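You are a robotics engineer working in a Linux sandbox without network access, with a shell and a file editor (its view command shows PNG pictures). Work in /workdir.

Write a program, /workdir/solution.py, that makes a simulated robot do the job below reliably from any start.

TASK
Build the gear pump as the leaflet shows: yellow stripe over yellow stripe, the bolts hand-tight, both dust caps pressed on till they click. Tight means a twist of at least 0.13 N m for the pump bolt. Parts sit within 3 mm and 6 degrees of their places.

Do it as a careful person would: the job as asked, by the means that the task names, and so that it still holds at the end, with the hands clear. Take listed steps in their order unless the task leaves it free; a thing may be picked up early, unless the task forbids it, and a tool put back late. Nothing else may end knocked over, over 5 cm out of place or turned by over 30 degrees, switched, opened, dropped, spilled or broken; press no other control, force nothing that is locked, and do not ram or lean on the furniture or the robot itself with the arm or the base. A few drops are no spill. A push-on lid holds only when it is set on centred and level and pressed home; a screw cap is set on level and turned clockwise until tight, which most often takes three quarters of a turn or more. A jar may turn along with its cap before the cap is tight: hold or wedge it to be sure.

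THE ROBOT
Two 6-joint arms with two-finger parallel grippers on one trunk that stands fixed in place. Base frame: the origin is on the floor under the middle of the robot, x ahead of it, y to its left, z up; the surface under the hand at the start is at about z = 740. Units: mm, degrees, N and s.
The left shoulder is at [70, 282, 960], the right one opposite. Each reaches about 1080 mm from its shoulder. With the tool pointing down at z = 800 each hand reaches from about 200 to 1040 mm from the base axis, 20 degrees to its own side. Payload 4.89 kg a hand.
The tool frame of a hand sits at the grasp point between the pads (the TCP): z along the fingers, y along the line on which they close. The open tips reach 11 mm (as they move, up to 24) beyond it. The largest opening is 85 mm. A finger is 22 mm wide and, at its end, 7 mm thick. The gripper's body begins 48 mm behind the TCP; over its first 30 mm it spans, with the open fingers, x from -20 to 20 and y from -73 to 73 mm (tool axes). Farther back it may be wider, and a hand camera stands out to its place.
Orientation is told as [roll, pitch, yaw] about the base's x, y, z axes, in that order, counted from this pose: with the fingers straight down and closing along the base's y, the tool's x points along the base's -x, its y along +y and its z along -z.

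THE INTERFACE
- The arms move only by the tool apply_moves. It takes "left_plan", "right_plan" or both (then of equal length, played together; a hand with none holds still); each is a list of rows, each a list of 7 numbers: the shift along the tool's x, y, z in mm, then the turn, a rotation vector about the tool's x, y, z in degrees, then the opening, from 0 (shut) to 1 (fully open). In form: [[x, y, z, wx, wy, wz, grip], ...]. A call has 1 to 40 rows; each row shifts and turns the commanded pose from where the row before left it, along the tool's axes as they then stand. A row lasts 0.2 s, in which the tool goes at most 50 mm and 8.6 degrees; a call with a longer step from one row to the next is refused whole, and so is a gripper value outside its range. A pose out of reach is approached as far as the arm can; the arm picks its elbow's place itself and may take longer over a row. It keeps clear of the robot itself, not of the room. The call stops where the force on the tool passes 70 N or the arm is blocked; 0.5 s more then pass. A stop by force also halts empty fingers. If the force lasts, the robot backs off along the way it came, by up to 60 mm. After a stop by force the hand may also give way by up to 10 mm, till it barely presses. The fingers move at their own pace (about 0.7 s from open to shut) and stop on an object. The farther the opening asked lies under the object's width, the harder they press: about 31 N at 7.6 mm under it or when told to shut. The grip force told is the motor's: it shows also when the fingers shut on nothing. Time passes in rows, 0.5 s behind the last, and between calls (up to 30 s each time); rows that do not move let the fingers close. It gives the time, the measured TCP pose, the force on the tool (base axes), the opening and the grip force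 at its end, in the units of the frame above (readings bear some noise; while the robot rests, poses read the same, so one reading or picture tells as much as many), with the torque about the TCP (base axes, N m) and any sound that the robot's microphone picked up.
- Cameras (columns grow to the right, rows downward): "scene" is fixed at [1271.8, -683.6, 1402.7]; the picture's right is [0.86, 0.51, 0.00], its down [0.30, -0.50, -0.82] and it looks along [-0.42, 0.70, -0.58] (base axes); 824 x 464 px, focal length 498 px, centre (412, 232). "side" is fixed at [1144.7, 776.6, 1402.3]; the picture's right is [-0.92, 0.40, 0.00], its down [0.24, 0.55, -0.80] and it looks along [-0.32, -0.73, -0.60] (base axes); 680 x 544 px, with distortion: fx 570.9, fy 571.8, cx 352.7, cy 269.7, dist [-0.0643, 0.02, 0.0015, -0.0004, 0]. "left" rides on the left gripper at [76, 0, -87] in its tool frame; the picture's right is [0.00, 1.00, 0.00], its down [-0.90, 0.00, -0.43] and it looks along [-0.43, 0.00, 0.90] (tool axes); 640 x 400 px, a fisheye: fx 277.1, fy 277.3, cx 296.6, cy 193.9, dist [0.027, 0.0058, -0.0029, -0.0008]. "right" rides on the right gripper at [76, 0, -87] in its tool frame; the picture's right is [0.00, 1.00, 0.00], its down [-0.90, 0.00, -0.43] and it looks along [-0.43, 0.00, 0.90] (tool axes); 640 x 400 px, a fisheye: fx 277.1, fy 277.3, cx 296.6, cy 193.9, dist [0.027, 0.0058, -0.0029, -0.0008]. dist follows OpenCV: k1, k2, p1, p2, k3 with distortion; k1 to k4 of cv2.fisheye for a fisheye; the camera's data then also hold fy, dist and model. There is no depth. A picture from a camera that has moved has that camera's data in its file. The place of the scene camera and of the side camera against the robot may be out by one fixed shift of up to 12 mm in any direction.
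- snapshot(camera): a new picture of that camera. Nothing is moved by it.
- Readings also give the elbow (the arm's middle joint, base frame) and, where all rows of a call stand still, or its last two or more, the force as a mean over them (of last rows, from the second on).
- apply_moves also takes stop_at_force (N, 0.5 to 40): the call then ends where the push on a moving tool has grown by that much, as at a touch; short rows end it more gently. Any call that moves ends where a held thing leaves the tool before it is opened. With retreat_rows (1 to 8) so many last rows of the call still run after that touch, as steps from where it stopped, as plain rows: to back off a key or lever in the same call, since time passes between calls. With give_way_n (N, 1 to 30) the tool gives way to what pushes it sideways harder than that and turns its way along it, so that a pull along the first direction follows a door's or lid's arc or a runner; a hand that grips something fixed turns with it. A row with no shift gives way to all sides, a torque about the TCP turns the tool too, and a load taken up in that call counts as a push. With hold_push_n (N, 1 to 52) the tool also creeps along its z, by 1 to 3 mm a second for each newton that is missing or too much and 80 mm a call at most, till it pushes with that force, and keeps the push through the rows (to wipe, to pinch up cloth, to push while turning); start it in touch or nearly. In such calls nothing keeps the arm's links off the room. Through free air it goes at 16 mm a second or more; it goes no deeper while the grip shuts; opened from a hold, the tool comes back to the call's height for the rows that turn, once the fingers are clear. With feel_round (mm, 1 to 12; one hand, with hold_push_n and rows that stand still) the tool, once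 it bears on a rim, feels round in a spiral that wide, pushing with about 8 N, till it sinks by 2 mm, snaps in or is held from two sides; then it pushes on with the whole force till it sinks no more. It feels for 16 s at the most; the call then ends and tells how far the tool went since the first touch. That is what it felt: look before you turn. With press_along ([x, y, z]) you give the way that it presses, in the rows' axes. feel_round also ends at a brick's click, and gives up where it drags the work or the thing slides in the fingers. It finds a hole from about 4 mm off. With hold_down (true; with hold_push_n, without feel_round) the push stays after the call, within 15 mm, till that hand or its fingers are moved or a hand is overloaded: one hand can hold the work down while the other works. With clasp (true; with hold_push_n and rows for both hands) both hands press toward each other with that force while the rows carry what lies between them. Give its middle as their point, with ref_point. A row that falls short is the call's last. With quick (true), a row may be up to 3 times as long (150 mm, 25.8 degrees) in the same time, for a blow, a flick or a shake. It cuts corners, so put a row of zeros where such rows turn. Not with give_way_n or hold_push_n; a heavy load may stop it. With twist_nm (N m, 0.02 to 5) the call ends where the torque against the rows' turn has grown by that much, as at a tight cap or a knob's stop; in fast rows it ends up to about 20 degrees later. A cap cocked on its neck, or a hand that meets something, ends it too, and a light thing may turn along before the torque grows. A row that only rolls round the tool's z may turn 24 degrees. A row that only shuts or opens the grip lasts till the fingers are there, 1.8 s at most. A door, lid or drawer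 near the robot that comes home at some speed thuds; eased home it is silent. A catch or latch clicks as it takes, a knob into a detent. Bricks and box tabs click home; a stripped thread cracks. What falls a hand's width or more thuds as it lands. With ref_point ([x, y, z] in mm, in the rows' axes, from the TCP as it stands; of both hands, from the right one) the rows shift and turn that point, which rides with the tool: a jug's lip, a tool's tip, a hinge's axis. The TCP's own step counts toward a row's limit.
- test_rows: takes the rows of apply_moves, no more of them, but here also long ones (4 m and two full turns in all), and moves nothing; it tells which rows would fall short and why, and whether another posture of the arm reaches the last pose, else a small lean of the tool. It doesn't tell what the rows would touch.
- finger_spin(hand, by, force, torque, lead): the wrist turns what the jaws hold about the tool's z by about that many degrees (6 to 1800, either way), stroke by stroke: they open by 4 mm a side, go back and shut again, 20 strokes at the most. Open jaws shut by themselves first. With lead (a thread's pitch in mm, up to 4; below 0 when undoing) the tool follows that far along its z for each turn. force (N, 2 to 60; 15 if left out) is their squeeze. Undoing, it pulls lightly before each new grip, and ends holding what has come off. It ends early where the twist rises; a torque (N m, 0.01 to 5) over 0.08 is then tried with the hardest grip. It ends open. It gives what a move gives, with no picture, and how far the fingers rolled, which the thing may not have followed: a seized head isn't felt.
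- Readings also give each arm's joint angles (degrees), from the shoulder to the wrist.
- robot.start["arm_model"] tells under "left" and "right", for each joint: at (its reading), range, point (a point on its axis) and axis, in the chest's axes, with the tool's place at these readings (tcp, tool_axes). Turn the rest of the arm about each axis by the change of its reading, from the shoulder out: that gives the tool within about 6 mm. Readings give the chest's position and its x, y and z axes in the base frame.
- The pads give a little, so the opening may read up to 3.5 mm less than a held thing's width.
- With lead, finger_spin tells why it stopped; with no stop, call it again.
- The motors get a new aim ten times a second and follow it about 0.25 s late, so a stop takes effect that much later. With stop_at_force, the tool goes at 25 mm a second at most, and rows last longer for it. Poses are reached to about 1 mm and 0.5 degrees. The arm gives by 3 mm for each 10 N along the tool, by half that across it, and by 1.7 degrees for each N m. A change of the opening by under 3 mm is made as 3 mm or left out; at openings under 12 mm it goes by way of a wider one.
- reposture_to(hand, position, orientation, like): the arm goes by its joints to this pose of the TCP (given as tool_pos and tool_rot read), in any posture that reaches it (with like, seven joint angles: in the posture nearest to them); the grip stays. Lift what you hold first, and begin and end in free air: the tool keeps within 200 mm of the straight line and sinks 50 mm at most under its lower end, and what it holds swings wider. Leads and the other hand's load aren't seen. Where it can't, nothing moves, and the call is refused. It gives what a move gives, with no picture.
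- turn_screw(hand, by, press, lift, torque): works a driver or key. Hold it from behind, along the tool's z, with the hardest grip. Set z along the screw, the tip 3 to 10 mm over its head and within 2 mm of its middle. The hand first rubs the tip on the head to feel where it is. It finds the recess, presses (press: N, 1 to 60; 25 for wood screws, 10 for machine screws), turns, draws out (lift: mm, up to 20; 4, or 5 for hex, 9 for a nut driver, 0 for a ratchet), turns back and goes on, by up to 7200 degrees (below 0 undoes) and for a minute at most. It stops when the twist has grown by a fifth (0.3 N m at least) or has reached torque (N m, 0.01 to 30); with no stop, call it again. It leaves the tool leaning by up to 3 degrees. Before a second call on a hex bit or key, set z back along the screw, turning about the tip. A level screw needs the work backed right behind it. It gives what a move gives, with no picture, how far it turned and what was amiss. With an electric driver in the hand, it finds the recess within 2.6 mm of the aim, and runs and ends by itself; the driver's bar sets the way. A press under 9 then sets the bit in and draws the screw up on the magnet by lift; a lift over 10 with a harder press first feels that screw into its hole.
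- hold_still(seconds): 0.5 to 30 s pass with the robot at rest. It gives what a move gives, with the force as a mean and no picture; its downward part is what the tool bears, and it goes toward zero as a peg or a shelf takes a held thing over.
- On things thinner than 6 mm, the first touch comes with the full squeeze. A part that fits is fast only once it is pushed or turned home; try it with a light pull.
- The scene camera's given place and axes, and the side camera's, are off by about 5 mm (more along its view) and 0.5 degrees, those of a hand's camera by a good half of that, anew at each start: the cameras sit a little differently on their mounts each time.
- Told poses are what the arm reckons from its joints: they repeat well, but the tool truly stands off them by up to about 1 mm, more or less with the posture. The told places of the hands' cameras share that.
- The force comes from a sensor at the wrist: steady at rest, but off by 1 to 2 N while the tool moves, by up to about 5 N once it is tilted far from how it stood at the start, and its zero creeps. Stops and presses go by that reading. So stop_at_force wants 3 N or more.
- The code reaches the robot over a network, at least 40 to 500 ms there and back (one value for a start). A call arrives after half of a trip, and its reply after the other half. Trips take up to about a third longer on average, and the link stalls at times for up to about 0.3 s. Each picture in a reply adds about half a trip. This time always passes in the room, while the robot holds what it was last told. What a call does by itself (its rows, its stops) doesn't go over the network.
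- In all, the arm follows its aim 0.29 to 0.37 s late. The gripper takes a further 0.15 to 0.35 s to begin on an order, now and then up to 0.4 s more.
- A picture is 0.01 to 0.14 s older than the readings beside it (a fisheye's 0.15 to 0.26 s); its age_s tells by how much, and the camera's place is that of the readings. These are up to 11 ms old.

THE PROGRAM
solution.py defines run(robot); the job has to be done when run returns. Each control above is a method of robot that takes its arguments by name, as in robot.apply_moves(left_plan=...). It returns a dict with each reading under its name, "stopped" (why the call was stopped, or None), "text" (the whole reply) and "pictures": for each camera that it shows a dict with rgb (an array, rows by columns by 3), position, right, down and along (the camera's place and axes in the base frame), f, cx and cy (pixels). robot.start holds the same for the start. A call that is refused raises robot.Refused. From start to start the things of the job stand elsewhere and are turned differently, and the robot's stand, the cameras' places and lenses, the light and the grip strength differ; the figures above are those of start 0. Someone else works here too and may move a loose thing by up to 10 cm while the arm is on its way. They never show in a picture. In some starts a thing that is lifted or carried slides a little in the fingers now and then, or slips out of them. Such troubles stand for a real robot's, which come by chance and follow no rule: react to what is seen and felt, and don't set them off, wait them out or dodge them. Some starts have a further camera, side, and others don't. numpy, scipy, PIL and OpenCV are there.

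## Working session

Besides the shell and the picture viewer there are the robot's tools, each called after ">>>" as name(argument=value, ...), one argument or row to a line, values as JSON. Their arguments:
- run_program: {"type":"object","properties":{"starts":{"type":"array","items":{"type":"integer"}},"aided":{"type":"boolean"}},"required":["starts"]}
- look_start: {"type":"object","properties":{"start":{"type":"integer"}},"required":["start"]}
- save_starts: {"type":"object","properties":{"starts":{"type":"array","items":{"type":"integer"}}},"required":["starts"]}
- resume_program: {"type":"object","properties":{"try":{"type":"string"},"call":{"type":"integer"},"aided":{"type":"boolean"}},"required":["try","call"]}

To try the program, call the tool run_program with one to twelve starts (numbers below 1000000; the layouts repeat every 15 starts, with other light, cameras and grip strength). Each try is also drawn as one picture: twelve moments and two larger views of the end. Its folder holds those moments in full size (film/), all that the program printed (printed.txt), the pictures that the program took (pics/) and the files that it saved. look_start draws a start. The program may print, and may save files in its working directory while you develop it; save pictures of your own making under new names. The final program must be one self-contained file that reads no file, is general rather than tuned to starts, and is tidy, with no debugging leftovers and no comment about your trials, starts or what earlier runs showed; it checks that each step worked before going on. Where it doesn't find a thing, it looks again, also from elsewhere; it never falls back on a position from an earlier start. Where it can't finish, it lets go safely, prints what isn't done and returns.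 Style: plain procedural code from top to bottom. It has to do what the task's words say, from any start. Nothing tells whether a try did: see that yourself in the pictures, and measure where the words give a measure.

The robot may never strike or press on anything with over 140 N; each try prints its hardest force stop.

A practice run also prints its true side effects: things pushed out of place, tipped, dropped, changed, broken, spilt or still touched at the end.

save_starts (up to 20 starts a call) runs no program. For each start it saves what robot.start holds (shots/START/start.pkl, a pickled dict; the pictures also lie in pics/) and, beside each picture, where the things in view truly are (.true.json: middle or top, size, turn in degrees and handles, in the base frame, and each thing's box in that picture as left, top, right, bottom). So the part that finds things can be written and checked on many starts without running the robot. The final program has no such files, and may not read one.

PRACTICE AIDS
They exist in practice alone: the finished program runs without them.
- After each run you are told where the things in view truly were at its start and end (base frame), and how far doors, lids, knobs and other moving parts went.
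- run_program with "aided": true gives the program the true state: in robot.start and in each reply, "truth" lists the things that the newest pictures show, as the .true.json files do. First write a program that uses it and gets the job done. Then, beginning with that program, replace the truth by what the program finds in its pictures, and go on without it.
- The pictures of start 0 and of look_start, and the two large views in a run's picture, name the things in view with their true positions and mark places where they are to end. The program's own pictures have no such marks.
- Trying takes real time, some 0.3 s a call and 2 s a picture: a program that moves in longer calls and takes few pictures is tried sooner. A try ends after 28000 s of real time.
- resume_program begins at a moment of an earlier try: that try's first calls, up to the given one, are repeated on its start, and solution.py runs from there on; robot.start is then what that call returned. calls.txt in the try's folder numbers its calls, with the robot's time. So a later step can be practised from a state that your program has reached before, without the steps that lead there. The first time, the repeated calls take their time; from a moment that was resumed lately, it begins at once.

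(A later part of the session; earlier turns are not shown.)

```bash
cd /workdir; cat src/70_run.py; cat src/00_head.py
```

```text
# ---------------------------------------------------------------- the job

PATIENCE = 6


def recover(on_the_spot):
    """Brings the working hand back to a known state, empty and in free air. A held part is put back, or set down on the spot."""
    hand, held = world["busy"], world["held"]
    if hand is None:
        return
    world["aim"][hand] = tool_pose(hand)
    if not held or not holds(hand, held["grip"]["width"]):
        world["held"] = None
        if held:
            held["thing"]["pose"] = shifted(held["from"], (tool_pose(hand) @ held["pose"] - held["from"])[:3, 3] * (1, 1, 0))
        draw_back(hand)
    elif on_the_spot:
        feel(hand, raised(world["aim"][hand], BENCH - world["aim"][hand][2, 3]), 5)
        let_go(hand, tool_pose(hand) @ held["pose"], held["grip"]["open"])
    else:
        draw_back(hand, max(held["mouth"] - (tool_pose(hand) @ held["pose"])[2, 3], 0))
        set_down(hand, held["from"], held["thing"]["sunk"])
    if held:
        search_near(held["thing"])


def attempt(action, *arguments):
    """Gives the action's result, or False after a trouble, from which it recovers."""
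    try:
        return action(*arguments)
    except Exception as trouble:
        world["troubles"].append(str(trouble))
        print("Trouble:", trouble)
        log_trouble()  # DEV
    for on_the_spot in (False, False, True, True):
        try:
            recover(on_the_spot)
            return False
        except Exception as trouble:
            print("Trouble:", trouble)
            log_trouble()  # DEV
    raise Trouble("the hand could not be freed")


def move_part(thing, step):
    """One move toward getting this part into the pump or, with no step, to a handier place."""
    moved, plan = plan_move(thing, step)
    if not plan:
        search_near(thing)
        raise Trouble("no grip on the " + thing["kind"])
    log("  plan", moved["kind"], middle_of(moved), moved["way"], plan["move"].__name__, plan["hand"], "tilt %.0f" % np.degrees(np.arccos(-plan["tool"][2, 2])), "cost %.1f" % plan["cost"], plan.get("way", ""), plan["shift"] if "shift" in plan else plan["to"][:3, 3])  # DEV
    try:
        plan["move"](moved, plan)
    except Trouble:
        world["failed"].append(plan["tool"])
        raise


def place_part(step):
    """Makes the next move for a step. What has fallen on the pump comes first, then what has strayed, then the handiest."""
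    fallen = [thing for thing in loose(*COUNTS) if distance_to([finished_pump()], carry(thing["pose"], skin_of(thing["kind"]))).min() < 1]
    parts = fallen or [thing for thing in loose(step[0]) if thing.get("confirmed")] or loose(step[0])
    if parts:
        thing = min(parts, key=lambda thing: least_cost(pick_options(thing)))
        move_part(thing, step if thing["kind"] == step[0] else None)
    elif not search_everywhere(step[0]):
        raise Trouble("no " + step[0] + " is to be seen")


def unseat(thing, step, over, yaw):
    """Takes a part that sits wrongly in the pump for a loose one, so that it is lifted out and put in anew."""
    pose = raised(thing["pose"], over) @ flat(0, 0, 0, yaw)
    thing.update(pose=pose, floor=pose[2, 3], on=named("base")[0], sunk=max(step[2] - step[1][2] - over, 1), fitted=False, confirmed=True)
    raise Trouble("the " + step[0] + " sits wrongly")


def finish_part(step):
    """Checks a placed part by touch, and tightens or presses it. One that is not there is searched for."""
    kind, thing = step[0], fitted_part(step)
    hand, tool, over = touch_top(step)
    sunk = BOLT_TRAVEL if kind == "bolt" else 0
    pressed = kind in CAPS and abs(over) < 4 and press_home(hand, tool)
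    draw_back(hand, 4)
    if over < -sunk - 3:
        world["ruled out"].append(dict(thing))
        search_near(thing)
        return False
    if over > (4 if kind in CAPS else 2.2):
        unseat(thing, step, over, 0)
    if kind == "cover" and not follow_cover(thing):
        unseat(thing, step, over, 180)
    if kind == "bolt":
        tight = tighten(step)
        hand, tool, over = touch_top(step)
        draw_back(hand, 4)
        thing["pose"] = raised(seat_pose(hand, step), over)
        follow_cover(named("cover")[0])
        return tight and over < 1.5 - sunk
    return pressed or kind not in CAPS


def do_step(step):
    """Places and finishes a part, in as many moves as it takes, till one trouble keeps coming back."""
    world["sounds"], world["troubles"] = "", []
    for _ in range(28):
        if not fitted_part(step):
            attempt(place_part, step)
        if fitted_part(step) and attempt(finish_part, step):
            return
        if any(world["troubles"].count(trouble) >= PATIENCE for trouble in world["troubles"]):
            break
    raise Trouble("too many attempts at the " + step[0])


def check_the_map():
    """Looks more closely at the parts that showed only faintly, and for those that did not show."""
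    for thing in loose(*COUNTS):
        if thing["floor"] == BENCH and thing["score"] < 0.24:
            attempt(search_near, thing)
    for kind, count in COUNTS.items():
        for _ in range(count - len(named(kind))):
            attempt(search_everywhere, kind)


def fetch_early():
    """Moves to handier places the parts that the growing pump would put out of reach."""
    for turn in range(12):
        awkward = [thing for thing in loose(*COUNTS) if not thing["sunk"] and gets_out_of_reach(thing)]
        if not awkward or len(world["troubles"]) > PATIENCE:
            return
        attempt(move_part, awkward[turn % len(awkward)], None)


def put_leaflet_back():
    """Slides the leaflet home where it has been moved beyond its leeway. Gives whether it is within that."""
    for leaflet in named("leaflet"):
        if length(leaflet["pose"][:3, 3] - leaflet["home"]) > LEAFLET_LEEWAY + 8:
            plan = slide_plan(0)
            if np.isinf(plan["cost"]):
                raise Trouble("the leaflet is out of reach")
            slide_leaflet(leaflet, plan)
            return False
    return True


def build():
    if not any(attempt(learn_the_bench) for _ in range(3)):
        raise Trouble("the bench could not be mapped")
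    check_the_map()
    fetch_early()
    while world["steps"]:
        do_step(world["steps"][0])
        world["steps"].pop(0)
    if not any(attempt(put_leaflet_back) for _ in range(4)):
        raise Trouble("the leaflet is not back in its place")


def clear_the_hands():
    for _ in range(3):
        if world["busy"]:
            attempt(park, world["busy"])


def run(robot):
    robot = watch(robot)  # DEV
    world.update({"robot": robot, "reply": robot.start, "sounds": "", "busy": None, "held": None, "things": [], "pump": {},
                  "ruled out": [], "surveys": 0, "troubles": [], "failed": [], "cover shift": np.eye(4), "steps": list(STEPS)})
    world.update(aim={hand: tool_pose(hand) for hand in SIDE}, grip=dict.fromkeys(SIDE, 85.0), mount=dict.fromkeys(SIDE, np.eye(4)))
    for stage in (build, clear_the_hands):
        try:
            stage()
        except Exception as trouble:
            print("Stopped:", trouble)
            log_trouble()  # DEV
    print("Not done: " + ", ".join(step[0] for step in world["steps"]) if world["steps"] else "The pump is built.")
    summary()  # DEV
"""Builds the gear pump as its leaflet shows. Units: mm, degrees, N.

The hands' cameras map the bench and are calibrated on the pump's base. Each part is then
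looked at closely, gripped, set down and gripped anew where reach asks for it, worked into
its place under a light push, and checked by touch.
"""
import functools
import itertools

import cv2
import numpy as np
from scipy import ndimage
from scipy.spatial.transform import Rotation

BENCH = 740.0
SIDE = {"left": 1, "right": -1}
DOWN = np.diag([-1.0, 1.0, -1.0, 1.0])
UP = np.array([0.0, 0.0, 1.0])

world = {}


class Trouble(Exception):
    """Something that another attempt may get over."""
```

```bash
cd /workdir; cat src/05_kit.py; cat src/50_grips.py
```

```text
# ---------------------------------------------------------------- the kit

# Logarithms of red over green, blue over green and brightness, each relative to the bench mat.
COLOURS = {"mat": (0, 0, 0), "orange": (0.61, -0.2, 0), "slate": (0.08, 0.23, 0.2), "wood": (0.38, -0.2, 0.2),
           "bronze": (0.5, -0.62, 0.1), "steel": (0.16, 0.15, 0.5), "grey": (0.14, 0.17, 0.1),
           "black": (0.16, 0.15, -0.4), "yellow": (0.33, -0.8, 0.4),
           "red": (1.15, 0.06, 0), "blue": (-0.24, 0.72, 0)}


def slab(colour, size_x, size_y, low, high, corner=4.0, at=(0, 0), edged=True):
    """A box with rounded upright edges; edged says that its outline shows well in pictures."""
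    return {"colour": colour, "middle": np.array([*at, (low + high) / 2]), "corner": corner, "edged": edged,
            "half": np.array([size_x, size_y, high - low]) / 2, "chamfer": 0.0}


def rod(colour, diameter, low, high, at=(0, 0), edged=True, chamfer=0.0):
    return dict(slab(colour, diameter, diameter, low, high, diameter / 2, at, edged), chamfer=chamfer)


def pair(x, radius):
    return [(-x, 0, radius), (x, 0, radius)]


BORE_X, DOWEL_X, PORT_Y = 15.5, 46.0, 15.0
BOLT_PLACES = [(-42, -19), (42, 19), (42, -19), (-42, 19)]
BOLT_HOLES = [(x, y, 5.6) for x, y in BOLT_PLACES]
STRIPE_X = -27.5
FOOT_PLATE = 8.0
LEAFLET_ON_FOOT = ((0, -9, 137), (60, 0, 0))

# Each shape stands on z = 0 as in the finished pump; the holes are in its first piece, a cap's from below.
PIECES = {
    "leaflet": [slab(None, 420, 305, -1.5, 1.5, 1)],
    "leaflet foot": [slab("no mat", 420, 190, 0, 6, 1)],
    "base": [slab("slate", 108, 58, 42, 62), slab("orange", 170, 100, 0, FOOT_PLATE, 2, edged=False),
             *(slab(None, 14, 58, FOOT_PLATE, 42, 1, (x, 0), False) for x in (-46, 46)),
             *(slab(None, 90, 10, 7, FOOT_PLATE, 1, (0, y), False) for y in (-40, 40))],
    "tall rack": [slab("wood", 190, 50, 0, 60)],
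    "low rack": [slab("wood", 180, 40, 0, 45)],
    "plate stand": [slab(None, 96, 72, 0, 8.5)],
    "wear plate": [slab("bronze", 108, 58, 0, 8)],
    "housing": [slab("steel", 108, 58, 0, 22)],
    "cover": [slab("black", 108, 58, 0, 28), slab("yellow", 8, 17, 27, 28.2, 0.5, (STRIPE_X, -20.5)),
              rod(None, 15.5, 28, 42, (0, PORT_Y)), rod(None, 10.5, 28, 42, (0, -PORT_Y))],
    "drive gear": [rod("grey", 12, 0, 100, chamfer=1.0), rod("grey", 36, 56, 78, edged=False)],
    "idler gear": [rod("grey", 12, 0, 62, chamfer=1.0), rod("grey", 36, 18, 40, edged=False)],
    "dowel": [rod("grey", 8, 0, 50, chamfer=1.0)],
    "bushing": [rod("bronze", 20, 0, 20, chamfer=0.4)],
    "bolt": [rod("steel", 10, 21, 65), rod("grey", 9, 0, 21), rod("steel", 20, 65, 67), rod("steel", 17, 67, 76)],
    "red cap": [rod("red", 18, 0, 18, chamfer=0.7)],
    "blue cap": [rod("blue", 23, 0, 18, chamfer=0.7)],
}
HOLES = {
    "base": pair(BORE_X, 10.3) + pair(DOWEL_X, 4.2) + BOLT_HOLES,
    "wear plate": pair(BORE_X, 10.7) + pair(DOWEL_X, 4.4) + BOLT_HOLES,
    "housing": pair(BORE_X, 18.7) + pair(DOWEL_X, 4.4) + BOLT_HOLES,
    "cover": BOLT_HOLES,
    "bushing": [(0, 0, 6.5)],
    "red cap": [(0, 0, 6.0)],
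    "blue cap": [(0, 0, 8.5)],
}
SHELVES = {"wear plate": 9, "idler gear": 42, "dowel": 34}
PLATES, CAPS = ("wear plate", "housing", "cover"), ("red cap", "blue cap")
COUNTS = {"wear plate": 1, "housing": 1, "cover": 1, "idler gear": 1, "drive gear": 1, "dowel": 2,
          "bushing": 4, "red cap": 1, "blue cap": 1, "bolt": 4}
SMALL = [kind for kind in COUNTS if kind not in PLATES]

# The leaflet's steps: the part, the place of its foot in the base's frame, and the height at which it first meets a guide.
STEPS = ([("bushing", (x, 0, 50), 62) for x in (-BORE_X, BORE_X)]
         + [("dowel", (x, 0, 50), 62) for x in (-DOWEL_X, DOWEL_X)]
         + [("wear plate", (0, 0, 62), 100), ("idler gear", (BORE_X, 0, 52), 70), ("drive gear", (-BORE_X, 0, 14), 70),
            ("housing", (0, 0, 70), 114)]
         + [("bushing", (x, 0, 92), 114) for x in (-BORE_X, BORE_X)]
         + [("cover", (0, 0, 92.7), 114)]
         + [("bolt", (x, y, 62), 121) for x, y in BOLT_PLACES]
         + [("red cap", (0, -PORT_Y, 122), 135), ("blue cap", (0, PORT_Y, 122), 135)])
BOLT_TRAVEL = 6.0

# The width by which an upright part is held, and how far down it the fingertips may reach.
HOLDS = {"bushing": (20, 8), "dowel": (8, 30), "idler gear": (12, 44), "drive gear": (12, 82), "bolt": (18, 68.5),
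         "red cap": (18, 6), "blue cap": (23, 6), "wear plate": (58, 1), "housing": (58, 4), "cover": (58, 8)}


# ---------------------------------------------------------------- grips

STAND_OFF = 55.0
LEAFLET_LEEWAY = 32.0


def tips_at(place, tilt, low, width, lead=None):
    """The tool pose whose tilted fingertips reach down to low over a place, their middle lead ahead of it."""
    lead = np.clip(tilt / 5, -11, 11) if lead is None else lead
    middle = (lead * np.cos(np.radians(tilt)), 0, low + 11 * abs(np.sin(np.radians(tilt))))
    return place @ shifted(pointing(0, tilt), middle) @ frame((0, 0, -tip_reach(width)))


def make_grip(place, tilt, low, width, spare, cost=0.0, final=True, lead=None):
    """A grip in the part's frame; final says that it is fit for putting the part into the pump."""
    return {"tool": tips_at(place, tilt, low, width, lead), "width": width, "open": width + spare, "release": width + spare,
            "final": final, "cost": cost + 0.5 * (tilt / 45) ** 2 + 1.5 * (spare < 8)}


def both_ways(*tilts):
    return sorted({sign * tilt for tilt in tilts for sign in (1, -1)})


def clear_of(kind, grips):
    """The grips whose open fingers keep clear of the part itself."""
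    part = [make_thing(kind, np.eye(4))]
    return [grip for grip in grips if distance_to(part, carry(grip["tool"], hand_balls(grip["open"])[:, :3])).min() > 1.2]


def plate_grips(kind):
    """Across the plate; and, only to fetch it from afar, by the housing's end wall or by a port of the cover."""
    width, low = HOLDS[kind]
    grips = [make_grip(flat(x, 0, 0, yaw), tilt, low + higher, width, spare, (x / 20) ** 2 + higher, abs(x) < 20 and not higher)
             for spare, higher in ((9, 0), (5, 0), (8, 2.5)) for yaw in (0, 180) for x in (0, -13, 13, -30, 30)
             for tilt in both_ways(0, 10, 20, 28, 36, 45, 55)]
    if kind == "housing":
        grips += [make_grip(flat(x, 0, 0, yaw), tilt, 13, 22.3, 9, 3.0, False)
                  for x in (-42.8, 42.8) for yaw in (90, 270) for tilt in both_ways(30, 36, 42, 47, 52)]
    return grips + clear_of(kind, [make_grip(flat(*port["middle"][:2], 0, yaw), tilt, 29.5, 2 * port["corner"], 9, 2.0, False)
                                   for port in PIECES[kind][2:] for yaw in range(0, 360, 15) for tilt in both_ways(20, 33, 44, 54)])


@functools.cache
def skew_grips(kind):
    """Askew on a long lying part, which the shutting fingers swing round."""
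    bench, grips = inverse(resting(kind, "lying")), []
    for station, skew, yaw, tilt in itertools.product((8, -12), both_ways(20, 38, 56), (0, 180), both_ways(20, 33, 43, 52)):
        grip = make_grip(bench @ flat(station, 0, 0, yaw + skew), tilt, 1.5, PIECES[kind][0]["corner"] * 2, 6 + 0.6 * abs(skew), 4.0, False)
        grips.append(dict(grip, swing=bench @ turned(resting(kind, "lying"), skew * UP, (station, 0, 0))))
    return clear_of(kind, grips)


def fetching_grips(kind):
    """Only to fetch a stout lying part from an awkward place: by its two ends or, high or low and rolled round it, by its thickest piece."""
    bench, height = inverse(resting(kind, "lying")), height_of(kind)
    thick = max(PIECES[kind], key=lambda piece: piece["half"][0])
    radius, tilts, grips = thick["half"][0], both_ways(0, 12, 22, 30, 38, 46, 55), []
    place, lows = bench @ flat(thick["middle"][2] - height / 2, 0, 0), sorted({max(radius - 7, 1.5), min(radius - 2, 7.5)})
    for tilt, low, spare, turn in itertools.product(tilts, lows, (9, 6), (flat(0, 0, 0), flat(0, 0, 0, 180))):
        grips += [make_grip(bench @ turn @ flat(0, 0, 0, 90), tilt, low, height, spare, 3.0, False)] if height < 78 else []
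        grips += [make_grip(frame(turn=(0, 0, roll)) @ place @ turn, tilt, low, 2 * radius, spare, 2.0 + abs(roll) / 10, False) for roll in (0, -15, 15)]
    return grips


def lying_grips(kind):
    """Leaning along a lying part, near its top. A bolt may also be taken lower on its shank, or rolled round it."""
    bench, height, grips = inverse(resting(kind, "lying")), height_of(kind), []
    radius = max(piece["half"][0] for piece in PIECES[kind])
    for lean, (yaw, sign) in itertools.product((-55, -45, -30, -15, 0, 15, 30, 38, 45, 52, 60), ((0, -1), (180, 1))):
        cost = ((lean - 50) / 40) ** 2 if lean > 0 else 1.0
        if kind != "bolt":
            station = height / 2 - {"dowel": 13, "idler gear": 7, "drive gear": 7}.get(kind, 4)
            if lean >= 0 or "gear" not in kind:
                grips.append(make_grip(bench @ flat(station, 0, 0, yaw), sign * lean, max(radius - 7, 1.5), HOLDS[kind][0], 14, cost))
            continue
        station = np.interp(lean, (30, 45, 60), (10, 5.5, -5.5))
        for back, roll, spare in itertools.product((0, 10, 22), (0, -13, 13), (12, 7)):
            low = 1.5 + (12 + spare / 2) * abs(np.sin(np.radians(roll)))
            if back < 15 or not roll:
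                place = frame(turn=(0, 0, roll)) @ bench @ flat(station - back, 0, 0, yaw)
                grip = make_grip(place, sign * lean, low, 10, spare, cost + back / 10 + abs(roll) / 10, lean >= 0 and not roll and back < 15)
                grips.append(dict(grip, release=28))
    return grips if kind in ("bolt", "dowel") else grips + fetching_grips(kind)


@functools.cache
def grips_for(kind, way):
    if kind in PLATES or way == "lying":
        return plate_grips(kind) if kind in PLATES else lying_grips(kind)
    width, low = HOLDS[kind]
    bench = inverse(resting(kind, way))
    if way == "upside down":
        leads = {tilt: np.sign(tilt) * min((width / 2 - 1.5) / np.cos(np.radians(tilt)) - 11, abs(tilt) / 5) for tilt in both_ways(0, 20, 35, 40, 45, 50, 55)}
        return [make_grip(bench, tilt, 1.5, width, spare, 0.0, False, lead) for tilt, lead in leads.items() for spare in (12, 7)]
    return ([make_grip(bench, tilt, low, width, spare) for spare in (12, 7) for tilt in both_ways(0, 10, 20, 28, 36, 44, 52, 60)]
            + [make_grip(bench, tilt, low + 1, width, 12, 3.0, False, 3) for tilt in (38, 43, 47, 51, 55)])


def same_poses(kind, way, pose):
    """All poses that put the part in the same place."""
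    if way != "lying" and kind not in PLATES:
        return np.array([pose @ flat(0, 0, 0, yaw) for yaw in np.arange(0, 360, 7.5)])
    if kind in ("wear plate", "housing", "bushing", "dowel"):
        return np.array([pose, turned(pose, 180 * UP, carry(pose, height_of(kind) / 2 * UP))])
    return pose[None]


def tool_costs(hand, tools, widths, things, clearings):
    """The strain of an array of tool poses, with one width for each column, and of the poses by which they are left."""
    costs = np.full(tools.shape[:2], np.inf)
    for width in set(widths):
        which = np.equal(widths, width)
        poses = tools[:, which].reshape(-1, 4, 4)
        cost = strain(hand, poses, width, things)
        for clearing in clearings:
            able = np.isfinite(cost)
            cost[able] += 0.3 * strain(hand, clearing(poses[able]), width, things)
        costs[:, which] = cost.reshape(len(tools), -1)
    return costs


def bench_costs(hand, poses, grips, things):
    """For each pose of a loose part and each grip, the cost of picking it up or setting it down so."""
    tools = poses[:, None] @ np.array([grip["tool"] for grip in grips])
    clearings = [lambda tool: tool @ frame((0, 0, -STAND_OFF)), lambda tool: tool @ frame((0, 0, -20)), lambda tool: raised(tool, 8)]
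    return (tool_costs(hand, tools, [grip["open"] for grip in grips], things, clearings)
            + np.minimum(0.2 * slant_of(tools, (0, 0, 20)) ** 2, 2) + [grip["cost"] for grip in grips])


def release_lift(step, grip):
    """How far over its seat a part is let go, so that the fingertips stay clear of what is built."""
    deck = max(top_of(thing) for thing in named("base", *PLATES) if thing["fitted"] or thing["kind"] == "base")
    lift = deck + 2 - carry(grip["tool"], finger_balls(grip["width"])[0][:, :3])[:, 2].min() - BENCH - step[1][2]
    return lift if lift > 3 else 0.0


def seat_pose(hand, step):
    """Where a part belongs, as this hand reckons. What goes on the cover follows the cover's play."""
    return world["pump"][hand] @ (world["cover shift"] if step[2] > 120 else np.eye(4)) @ frame(step[1])


def pump_costs(hand, step, grips, things):
    """For each grip the best pose of the part in the pump, and the cost of putting it there."""
    seats, rise = same_poses(step[0], "upright", seat_pose(hand, step)), step[2] - step[1][2]
    lifts = np.array([release_lift(step, grip) for grip in grips])
    apt = (lifts < rise - 5) & [grip["final"] for grip in grips]
    costs = np.full((len(seats), len(grips)), np.inf)
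    if apt.any():
        tools = seats[:, None] @ np.array([grip["tool"] for grip in grips])[apt]
        widths = np.array([grip["release"] for grip in grips])[apt]
        costs[:, apt] = tool_costs(hand, shifted(tools, lifts[apt, None] * UP), widths, things, [lambda tool: raised(tool, 15)])
        costs[:, apt] += 0.3 * tool_costs(hand, raised(tools, rise + 12), widths, things, [])
    return seats[costs.argmin(0)], costs.min(0)


# ---------------------------------------------------------------- planning a move

def failures_like(tools):
    """A cost for each tool pose that is like one which has failed."""
    return sum(1.5 * (sum(gap(tools.reshape(-1, 4, 4), tool)) < 25).reshape(tools.shape[:-2]) for tool in world["failed"])


def pick_options(thing, spared=(), added=(), grips=None):
    """The ways to pick a part up, the best first."""
    grips = grips or grips_for(thing["kind"], thing["way"])
    poses, options = same_poses(thing["kind"], thing["way"], thing["pose"]), []
    tools = poses[:, None] @ np.array([grip["tool"] for grip in grips])
    for hand in SIDE:
        costs = bench_costs(hand, poses, grips, obstacles(hand, thing, *spared) + list(added))
        costs += failures_like(tools) + 0.2 * (hand != world["busy"])
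        options += [{"hand": hand, "grip": grip, "from": poses[best], "tool": poses[best] @ grip["tool"], "cost": cost}
                    for grip, best, cost in zip(grips, costs.argmin(0), costs.min(0)) if np.isfinite(cost)]
    return sorted(options, key=lambda option: option["cost"])


def least_cost(options):
    return min([np.inf] + [option["cost"] for option in options])


def finished_pump():
    return make_thing("pump", world["pump"]["left"], [slab(None, 108, 58, 42, 139)])


def free_spots(thing, count):
    """Places on the mat with room for this part, spread over the reach of both hands."""
    places = np.array([(x, y, BENCH + 8) for x in range(620, 921, 25) for y in range(-450, 451, 25)], float)
    room = distance_to(others(thing), places, 150.0) - length(thing["corners"] - thing["middle"]).max()
    places, room = places[room > min(15, room.max() - 10)], room[room > min(15, room.max() - 10)]
    chosen = [np.argmax(room)]
    while len(chosen) < min(count, len(places)):
        chosen.append(np.argmax(length(places[:, None] - places[chosen]).min(1) + 1.5 * np.minimum(room, 50)))
    return places[chosen, :2]


def direct_plans(thing, step, options):
    """The options that lead straight into the pump."""
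    plans = []
    for hand in SIDE:
        own = [option for option in options if option["hand"] == hand]
        if own:
            seats, costs = pump_costs(hand, step, [option["grip"] for option in own], obstacles(hand, thing))
            plans += [dict(option, move=fit, step=step, to=seat, cost=option["cost"] + cost) for option, seat, cost in zip(own, seats, costs)]
    return [plan for plan in plans if np.isfinite(plan["cost"])]


def sets_down(grip, poses):
    """Whether a part so held can rest in one of these poses, with the tool from above and the fingers clear of the bench."""
    tools = poses @ grip["tool"]
    heights = tools[:, 2, :3] @ finger_balls(grip["open"])[0][:, :3].T + tools[:, 2, 3:]
    return ((tools[:, 2, 2] < -0.5) & (heights.min(1) > BENCH + 0.4)).any()


def resting_plans(thing, options, way):
    """The options that lead to a rest of this way on the bench, from which a good grip leads on into the pump."""
    kind, step = thing["kind"], next(step for step in world["steps"] if step[0] == thing["kind"])
    yaws = range(0, 360, 30) if kind in PLATES or way == "lying" else [0]
    rests = [flat(x, y, BENCH, yaw) @ resting(kind, way) for x, y in free_spots(thing, 12) for yaw in yaws]
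    poses = np.concatenate([same_poses(kind, way, rest)[::2 if len(yaws) == 1 else 1] for rest in rests])
    if way == "lying" != thing["way"]:
        poses = np.array([pose @ flat(0, 0, 0, roll) for pose in poses for roll in (0, 180)])
    grips, onward, plans = grips_for(kind, way), np.full(len(rests), 30.0), []
    for hand in SIDE:
        lasts = pump_costs(hand, step, grips, obstacles(hand, thing))[1]
        best = np.argsort(lasts + [grip["cost"] for grip in grips])[:8]
        costs = bench_costs(hand, poses, [grips[index] for index in best], obstacles(hand, thing) + [finished_pump()])
        onward = np.minimum(onward, (costs + lasts[best]).reshape(len(rests), -1).min(1))
    for hand in SIDE:
        own = [option for option in options if option["hand"] == hand and sets_down(option["grip"], poses[:2])][:8]
        if own:
            costs = bench_costs(hand, poses, [dict(option["grip"], cost=0) for option in own], obstacles(hand, thing))
            costs += np.repeat(onward, len(poses) // len(rests))[:, None] + 5 * (kind in CAPS and way == "lying")
            plans += [dict(option, move=fetch, to=poses[best], rest=rests[best * len(rests) // len(poses)], way=way, cost=option["cost"] + cost + 1.5)
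                      for option, best, cost in zip(own, costs.argmin(0), costs.min(0))]
    return [plan for plan in plans if np.isfinite(plan["cost"])]


def bench_plans(thing, options):
    """Ways to set a part down in a handier place, resting as it does or turned a quarter toward upright."""
    ways = {thing["way"], "lying" if thing["kind"] in ("bolt", "dowel") or thing["way"] == "upside down" else "upright"}
    if thing["kind"] in ("bolt", "dowel") or "gear" in thing["kind"]:
        ways = {thing["way"] if "gear" in thing["kind"] else "lying"}
    return [plan for way in sorted(ways) for plan in resting_plans(thing, options, way)]


def swing_plans(thing):
    """Ways to swing a long lying part round by a pinch askew."""
    if thing["way"] != "lying" or thing["kind"] not in ("bolt", "dowel"):
        return []
    plans = {}
    for option in pick_options(thing, grips=skew_grips(thing["kind"])):
        pose = option["from"] @ option["grip"]["swing"]
        if pose.round().tobytes() not in plans:
            onward = least_cost(pick_options(dict(thing, pose=pose), [thing]))
            plans[pose.round().tobytes()] = dict(option, move=swing, to=pose, cost=option["cost"] + onward)
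    return list(plans.values())


def handy_starts(tools, spared):
    """For each hand the handiest of these poses of its shut fingers, with their costs."""
    starts = []
    for hand in SIDE if len(tools) else []:
        costs = bench_costs(hand, tools, [{"tool": np.eye(4), "open": 0, "cost": 0}], obstacles(hand, *spared))[:, 0] + 3 * failures_like(tools)
        best = np.argsort(costs)[:min(60, np.isfinite(costs).sum())]
        starts += [(hand, tools[best], costs[best])] if len(best) else []
    return starts


def shove_plans(thing, move, starts, way, run_up, extra):
    """Ways to shove a part over the bench in one direction, from these starts, to where a grip comes easier."""
    skin, shares, plans = carry(thing["pose"], skin_of(thing["kind"])) + 3 * UP, np.linspace(0.1, 1, 8)[:, None], []
    for reach in (30, 60, 110) if starts else []:
        room = distance_to(others(thing), skin + shares[:, None] * reach * way).min(1)
        choices = []
        for hand, tools, costs in starts:
            along = [strain(hand, shifted(tools, shift), 0, obstacles(hand, thing)) for shift in shares * (run_up + reach) * way]
            costs = costs + np.max(along, 0)
            choices.append({"move": move, "hand": hand, "tool": tools[costs.argmin()], "shift": (run_up + reach) * way,
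                            "to": shifted(thing["pose"], reach * way), "cost": extra + 0.3 * costs.min()})
        plan = min(choices, key=lambda choice: choice["cost"])
        if np.isinf(plan["cost"]) or room.min() < min(8, distance_to(others(thing), skin).min() - 1):
            break
        moved = dict(thing, pose=plan["to"])
        onward = min(least_cost(pick_options(moved, [thing])), length(middle_of(moved) - shoulder_of(plan["hand"])) / 20 + 200 / (room[-1] + 10))
        plans.append(dict(plan, cost=plan["cost"] + onward))
    return plans


def drag_plans(thing):
    """Ways to draw a plate by its rim, or a lying part lengthwise, under the shut fingertips."""
    if thing["kind"] in PLATES:
        rim, outward = rim_of(thing["pieces"][0], 20)
        points, ways, extra = carry(thing["pose"], rim - 10 * outward + thing["pieces"][0]["half"][2] * UP), ring(1, 12), 3
    elif thing["way"] == "lying":
        axis = carry(thing["pose"], np.linspace(6, height_of(thing["kind"]) - 5, 6)[:, None] * UP)
        points, ways, extra = axis - distance_to([thing], axis)[:, None] * UP, unit(thing["pose"][:3, 2] * [[1, 1, 0], [-1, -1, 0]]), 10
    else:
        return []
    tools = np.array([tips_at(flat(x, y, 0, yaw), tilt, z, 0, 11) for x, y, z in points
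                      for yaw in range(-180, 180, 10) for tilt in (15, 25, 33, 39, 44, 49, 54)])
    balls = hand_balls(0)[:, :3] @ tools[:, :3, :3].swapaxes(1, 2) + tools[:, None, :3, 3]
    starts = handy_starts(tools[distance_to([thing], balls).min(1) > -1.5], [thing])
    return [plan for way in ways for plan in shove_plans(thing, drag, starts, way, 0, extra)]


def sweep_plans(thing):
    """Ways to push a part ahead of the shut fingertips, which start behind it and keep low."""
    skin, tips, plans = carry(thing["pose"], skin_of(thing["kind"])), [], []
    for yaw, tilt, spin in itertools.product(range(0, 360, 15), (8, 25, 40, 52), range(0, 360, 90)):
        tool = pointing(yaw, tilt) @ flat(0, 0, 0, spin)
        points = carry(tool, hand_balls(0)[:, :3])
        lowest = np.r_[points[points[:, 2] < points[:, 2].min() + 3, :2].mean(0), points[:, 2].min()]
        tips += [shifted(tool, low * UP - lowest) for low in thing["floor"] + np.array([2, FOOT_PLATE + 1.5]) if low < skin[:, 2].max() - 4]
    for way in carry(world["pump"]["left"], ring(1, 12)) - world["pump"]["left"][:3, 3]:
        across, middle = np.cross(UP, way), skin.mean(0) * (1, 1, 0)
        run_up = 17 - ((skin - middle) @ way).min()
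        tools = np.concatenate([shifted(np.array(tips), middle - run_up * way + share * np.ptp(skin @ across) * across) for share in (-0.25, 0, 0.25)])
        onward = [strain(hand, shifted(tools, 40 * way), 0, obstacles(hand, thing)) for hand in SIDE]
        plans += shove_plans(thing, sweep, handy_starts(tools[np.isfinite(onward).any(0)], []), way, 10, 8)
    return plans


def slide_plan(offset):
    """How to slide the leaflet and its foot along their length, to this offset from their own place."""
    stand, plans = named("leaflet foot", "leaflet"), []
    pose = stand[1]["pose"]
    reach = offset - (pose[:3, 3] - stand[1]["home"]) @ pose[:3, 0]
    side, shift = np.sign(reach), reach * pose[:3, 0]
    stages = {share: [dict(part, pose=shifted(part["pose"], share * shift)) for part in stand] for share in (0, 0.5, 1)}
    swept = np.vstack([carry(stages[share][0]["pose"], skin_of("leaflet foot")) for share in (0.5, 1)])
    blocked = abs(reach) < 10 or distance_to(named("clutter", "base", "low rack", "tall rack", "plate stand"), swept).min() < 0
    extra = np.inf if blocked else 4 + 6 * (distance_to(loose(*COUNTS), swept).min() < 3)
    tools = np.array([shifted(pointing(yaw_of(pose) + yaw, side * sign * tilt), carry(pose, (-side * 210, 0, 0)))
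                      @ frame((11 * side * sign, 0, -tip_reach(0))) for yaw, sign in ((0, 1), (180, -1)) for tilt in (15, 25, 35, 45, 55)])
    for hand in SIDE:
        costs = sum(strain(hand, shifted(tools, share * shift - 15 * unit(shift)), 0, obstacles(hand, *stand) + stage)
                    for share, stage in stages.items())
        plans.append({"move": slide_leaflet, "hand": hand, "tool": tools[costs.argmin()], "shift": shift, "stand": stages[1],
                      "cost": extra + 0.2 * costs.min()})
    return min(plans, key=lambda plan: plan["cost"])


def slide_plans(thing):
    """Ways to slide the leaflet aside so that an elbow gets past it; beyond its leeway only where it can be slid back."""
    stand, things = named("leaflet foot", "leaflet"), world["things"]
    plans = {offset: slide_plan(offset) for offset in both_ways(LEAFLET_LEEWAY, 70, 110, 150) if stand}
    for offset, plan in plans.items():
        world["things"] = others(*named("leaflet foot", "leaflet")) + plan["stand"]
        if abs(offset) > LEAFLET_LEEWAY:
            plan["cost"] += slide_plan(0)["cost"] + abs(offset) / 50
        if np.isfinite(plan["cost"]):
            onward = least_cost(pick_options(thing))
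            plan["cost"] += min(onward, least_cost(drag_plans(thing)) + 4) if onward > 12 else onward
    world["things"] = things
    return list(plans.values())


def loose(*kinds):
    return [thing for thing in named(*kinds) if not thing["fitted"]]


def plan_move(thing, step):
    """The part to move next and how, so that this one gets into the pump or, with no step, to a handier place."""
    options = pick_options(thing)
    if least_cost(options) > 9:
        for other in sorted(loose(*COUNTS), key=lambda other: length(middle_of(other) - middle_of(thing)))[1:5]:
            if least_cost(pick_options(thing, [other])) < min(least_cost(options) - 3, 20):
                plans = bench_plans(other, pick_options(other))
                if plans:
                    return other, min(plans, key=lambda plan: plan["cost"])
        plans = []
        for more_plans in (swing_plans, drag_plans, slide_plans, sweep_plans) if not thing["sunk"] else []:
            plans += more_plans(thing) if least_cost(plans + options) > 11 or more_plans != sweep_plans else []
        if least_cost(plans) < least_cost(options):
            return thing, min(plans, key=lambda plan: plan["cost"])
    plans = direct_plans(thing, step, options) if step and (thing["kind"] not in CAPS or thing["way"] == "upright") else []
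    if least_cost(plans) > least_cost(options) + 4:
        plans += bench_plans(thing, options)
    return thing, min(plans, key=lambda plan: plan["cost"], default=None)


def gets_out_of_reach(thing):
    """Whether a part will be hard to get at once the pump stands, and had better be fetched now."""
    spared = loose(*COUNTS)
    later = least_cost(pick_options(thing, spared, [finished_pump()]))
    return later > 9 or later > max(5, least_cost(pick_options(thing, spared)) + 2)
```

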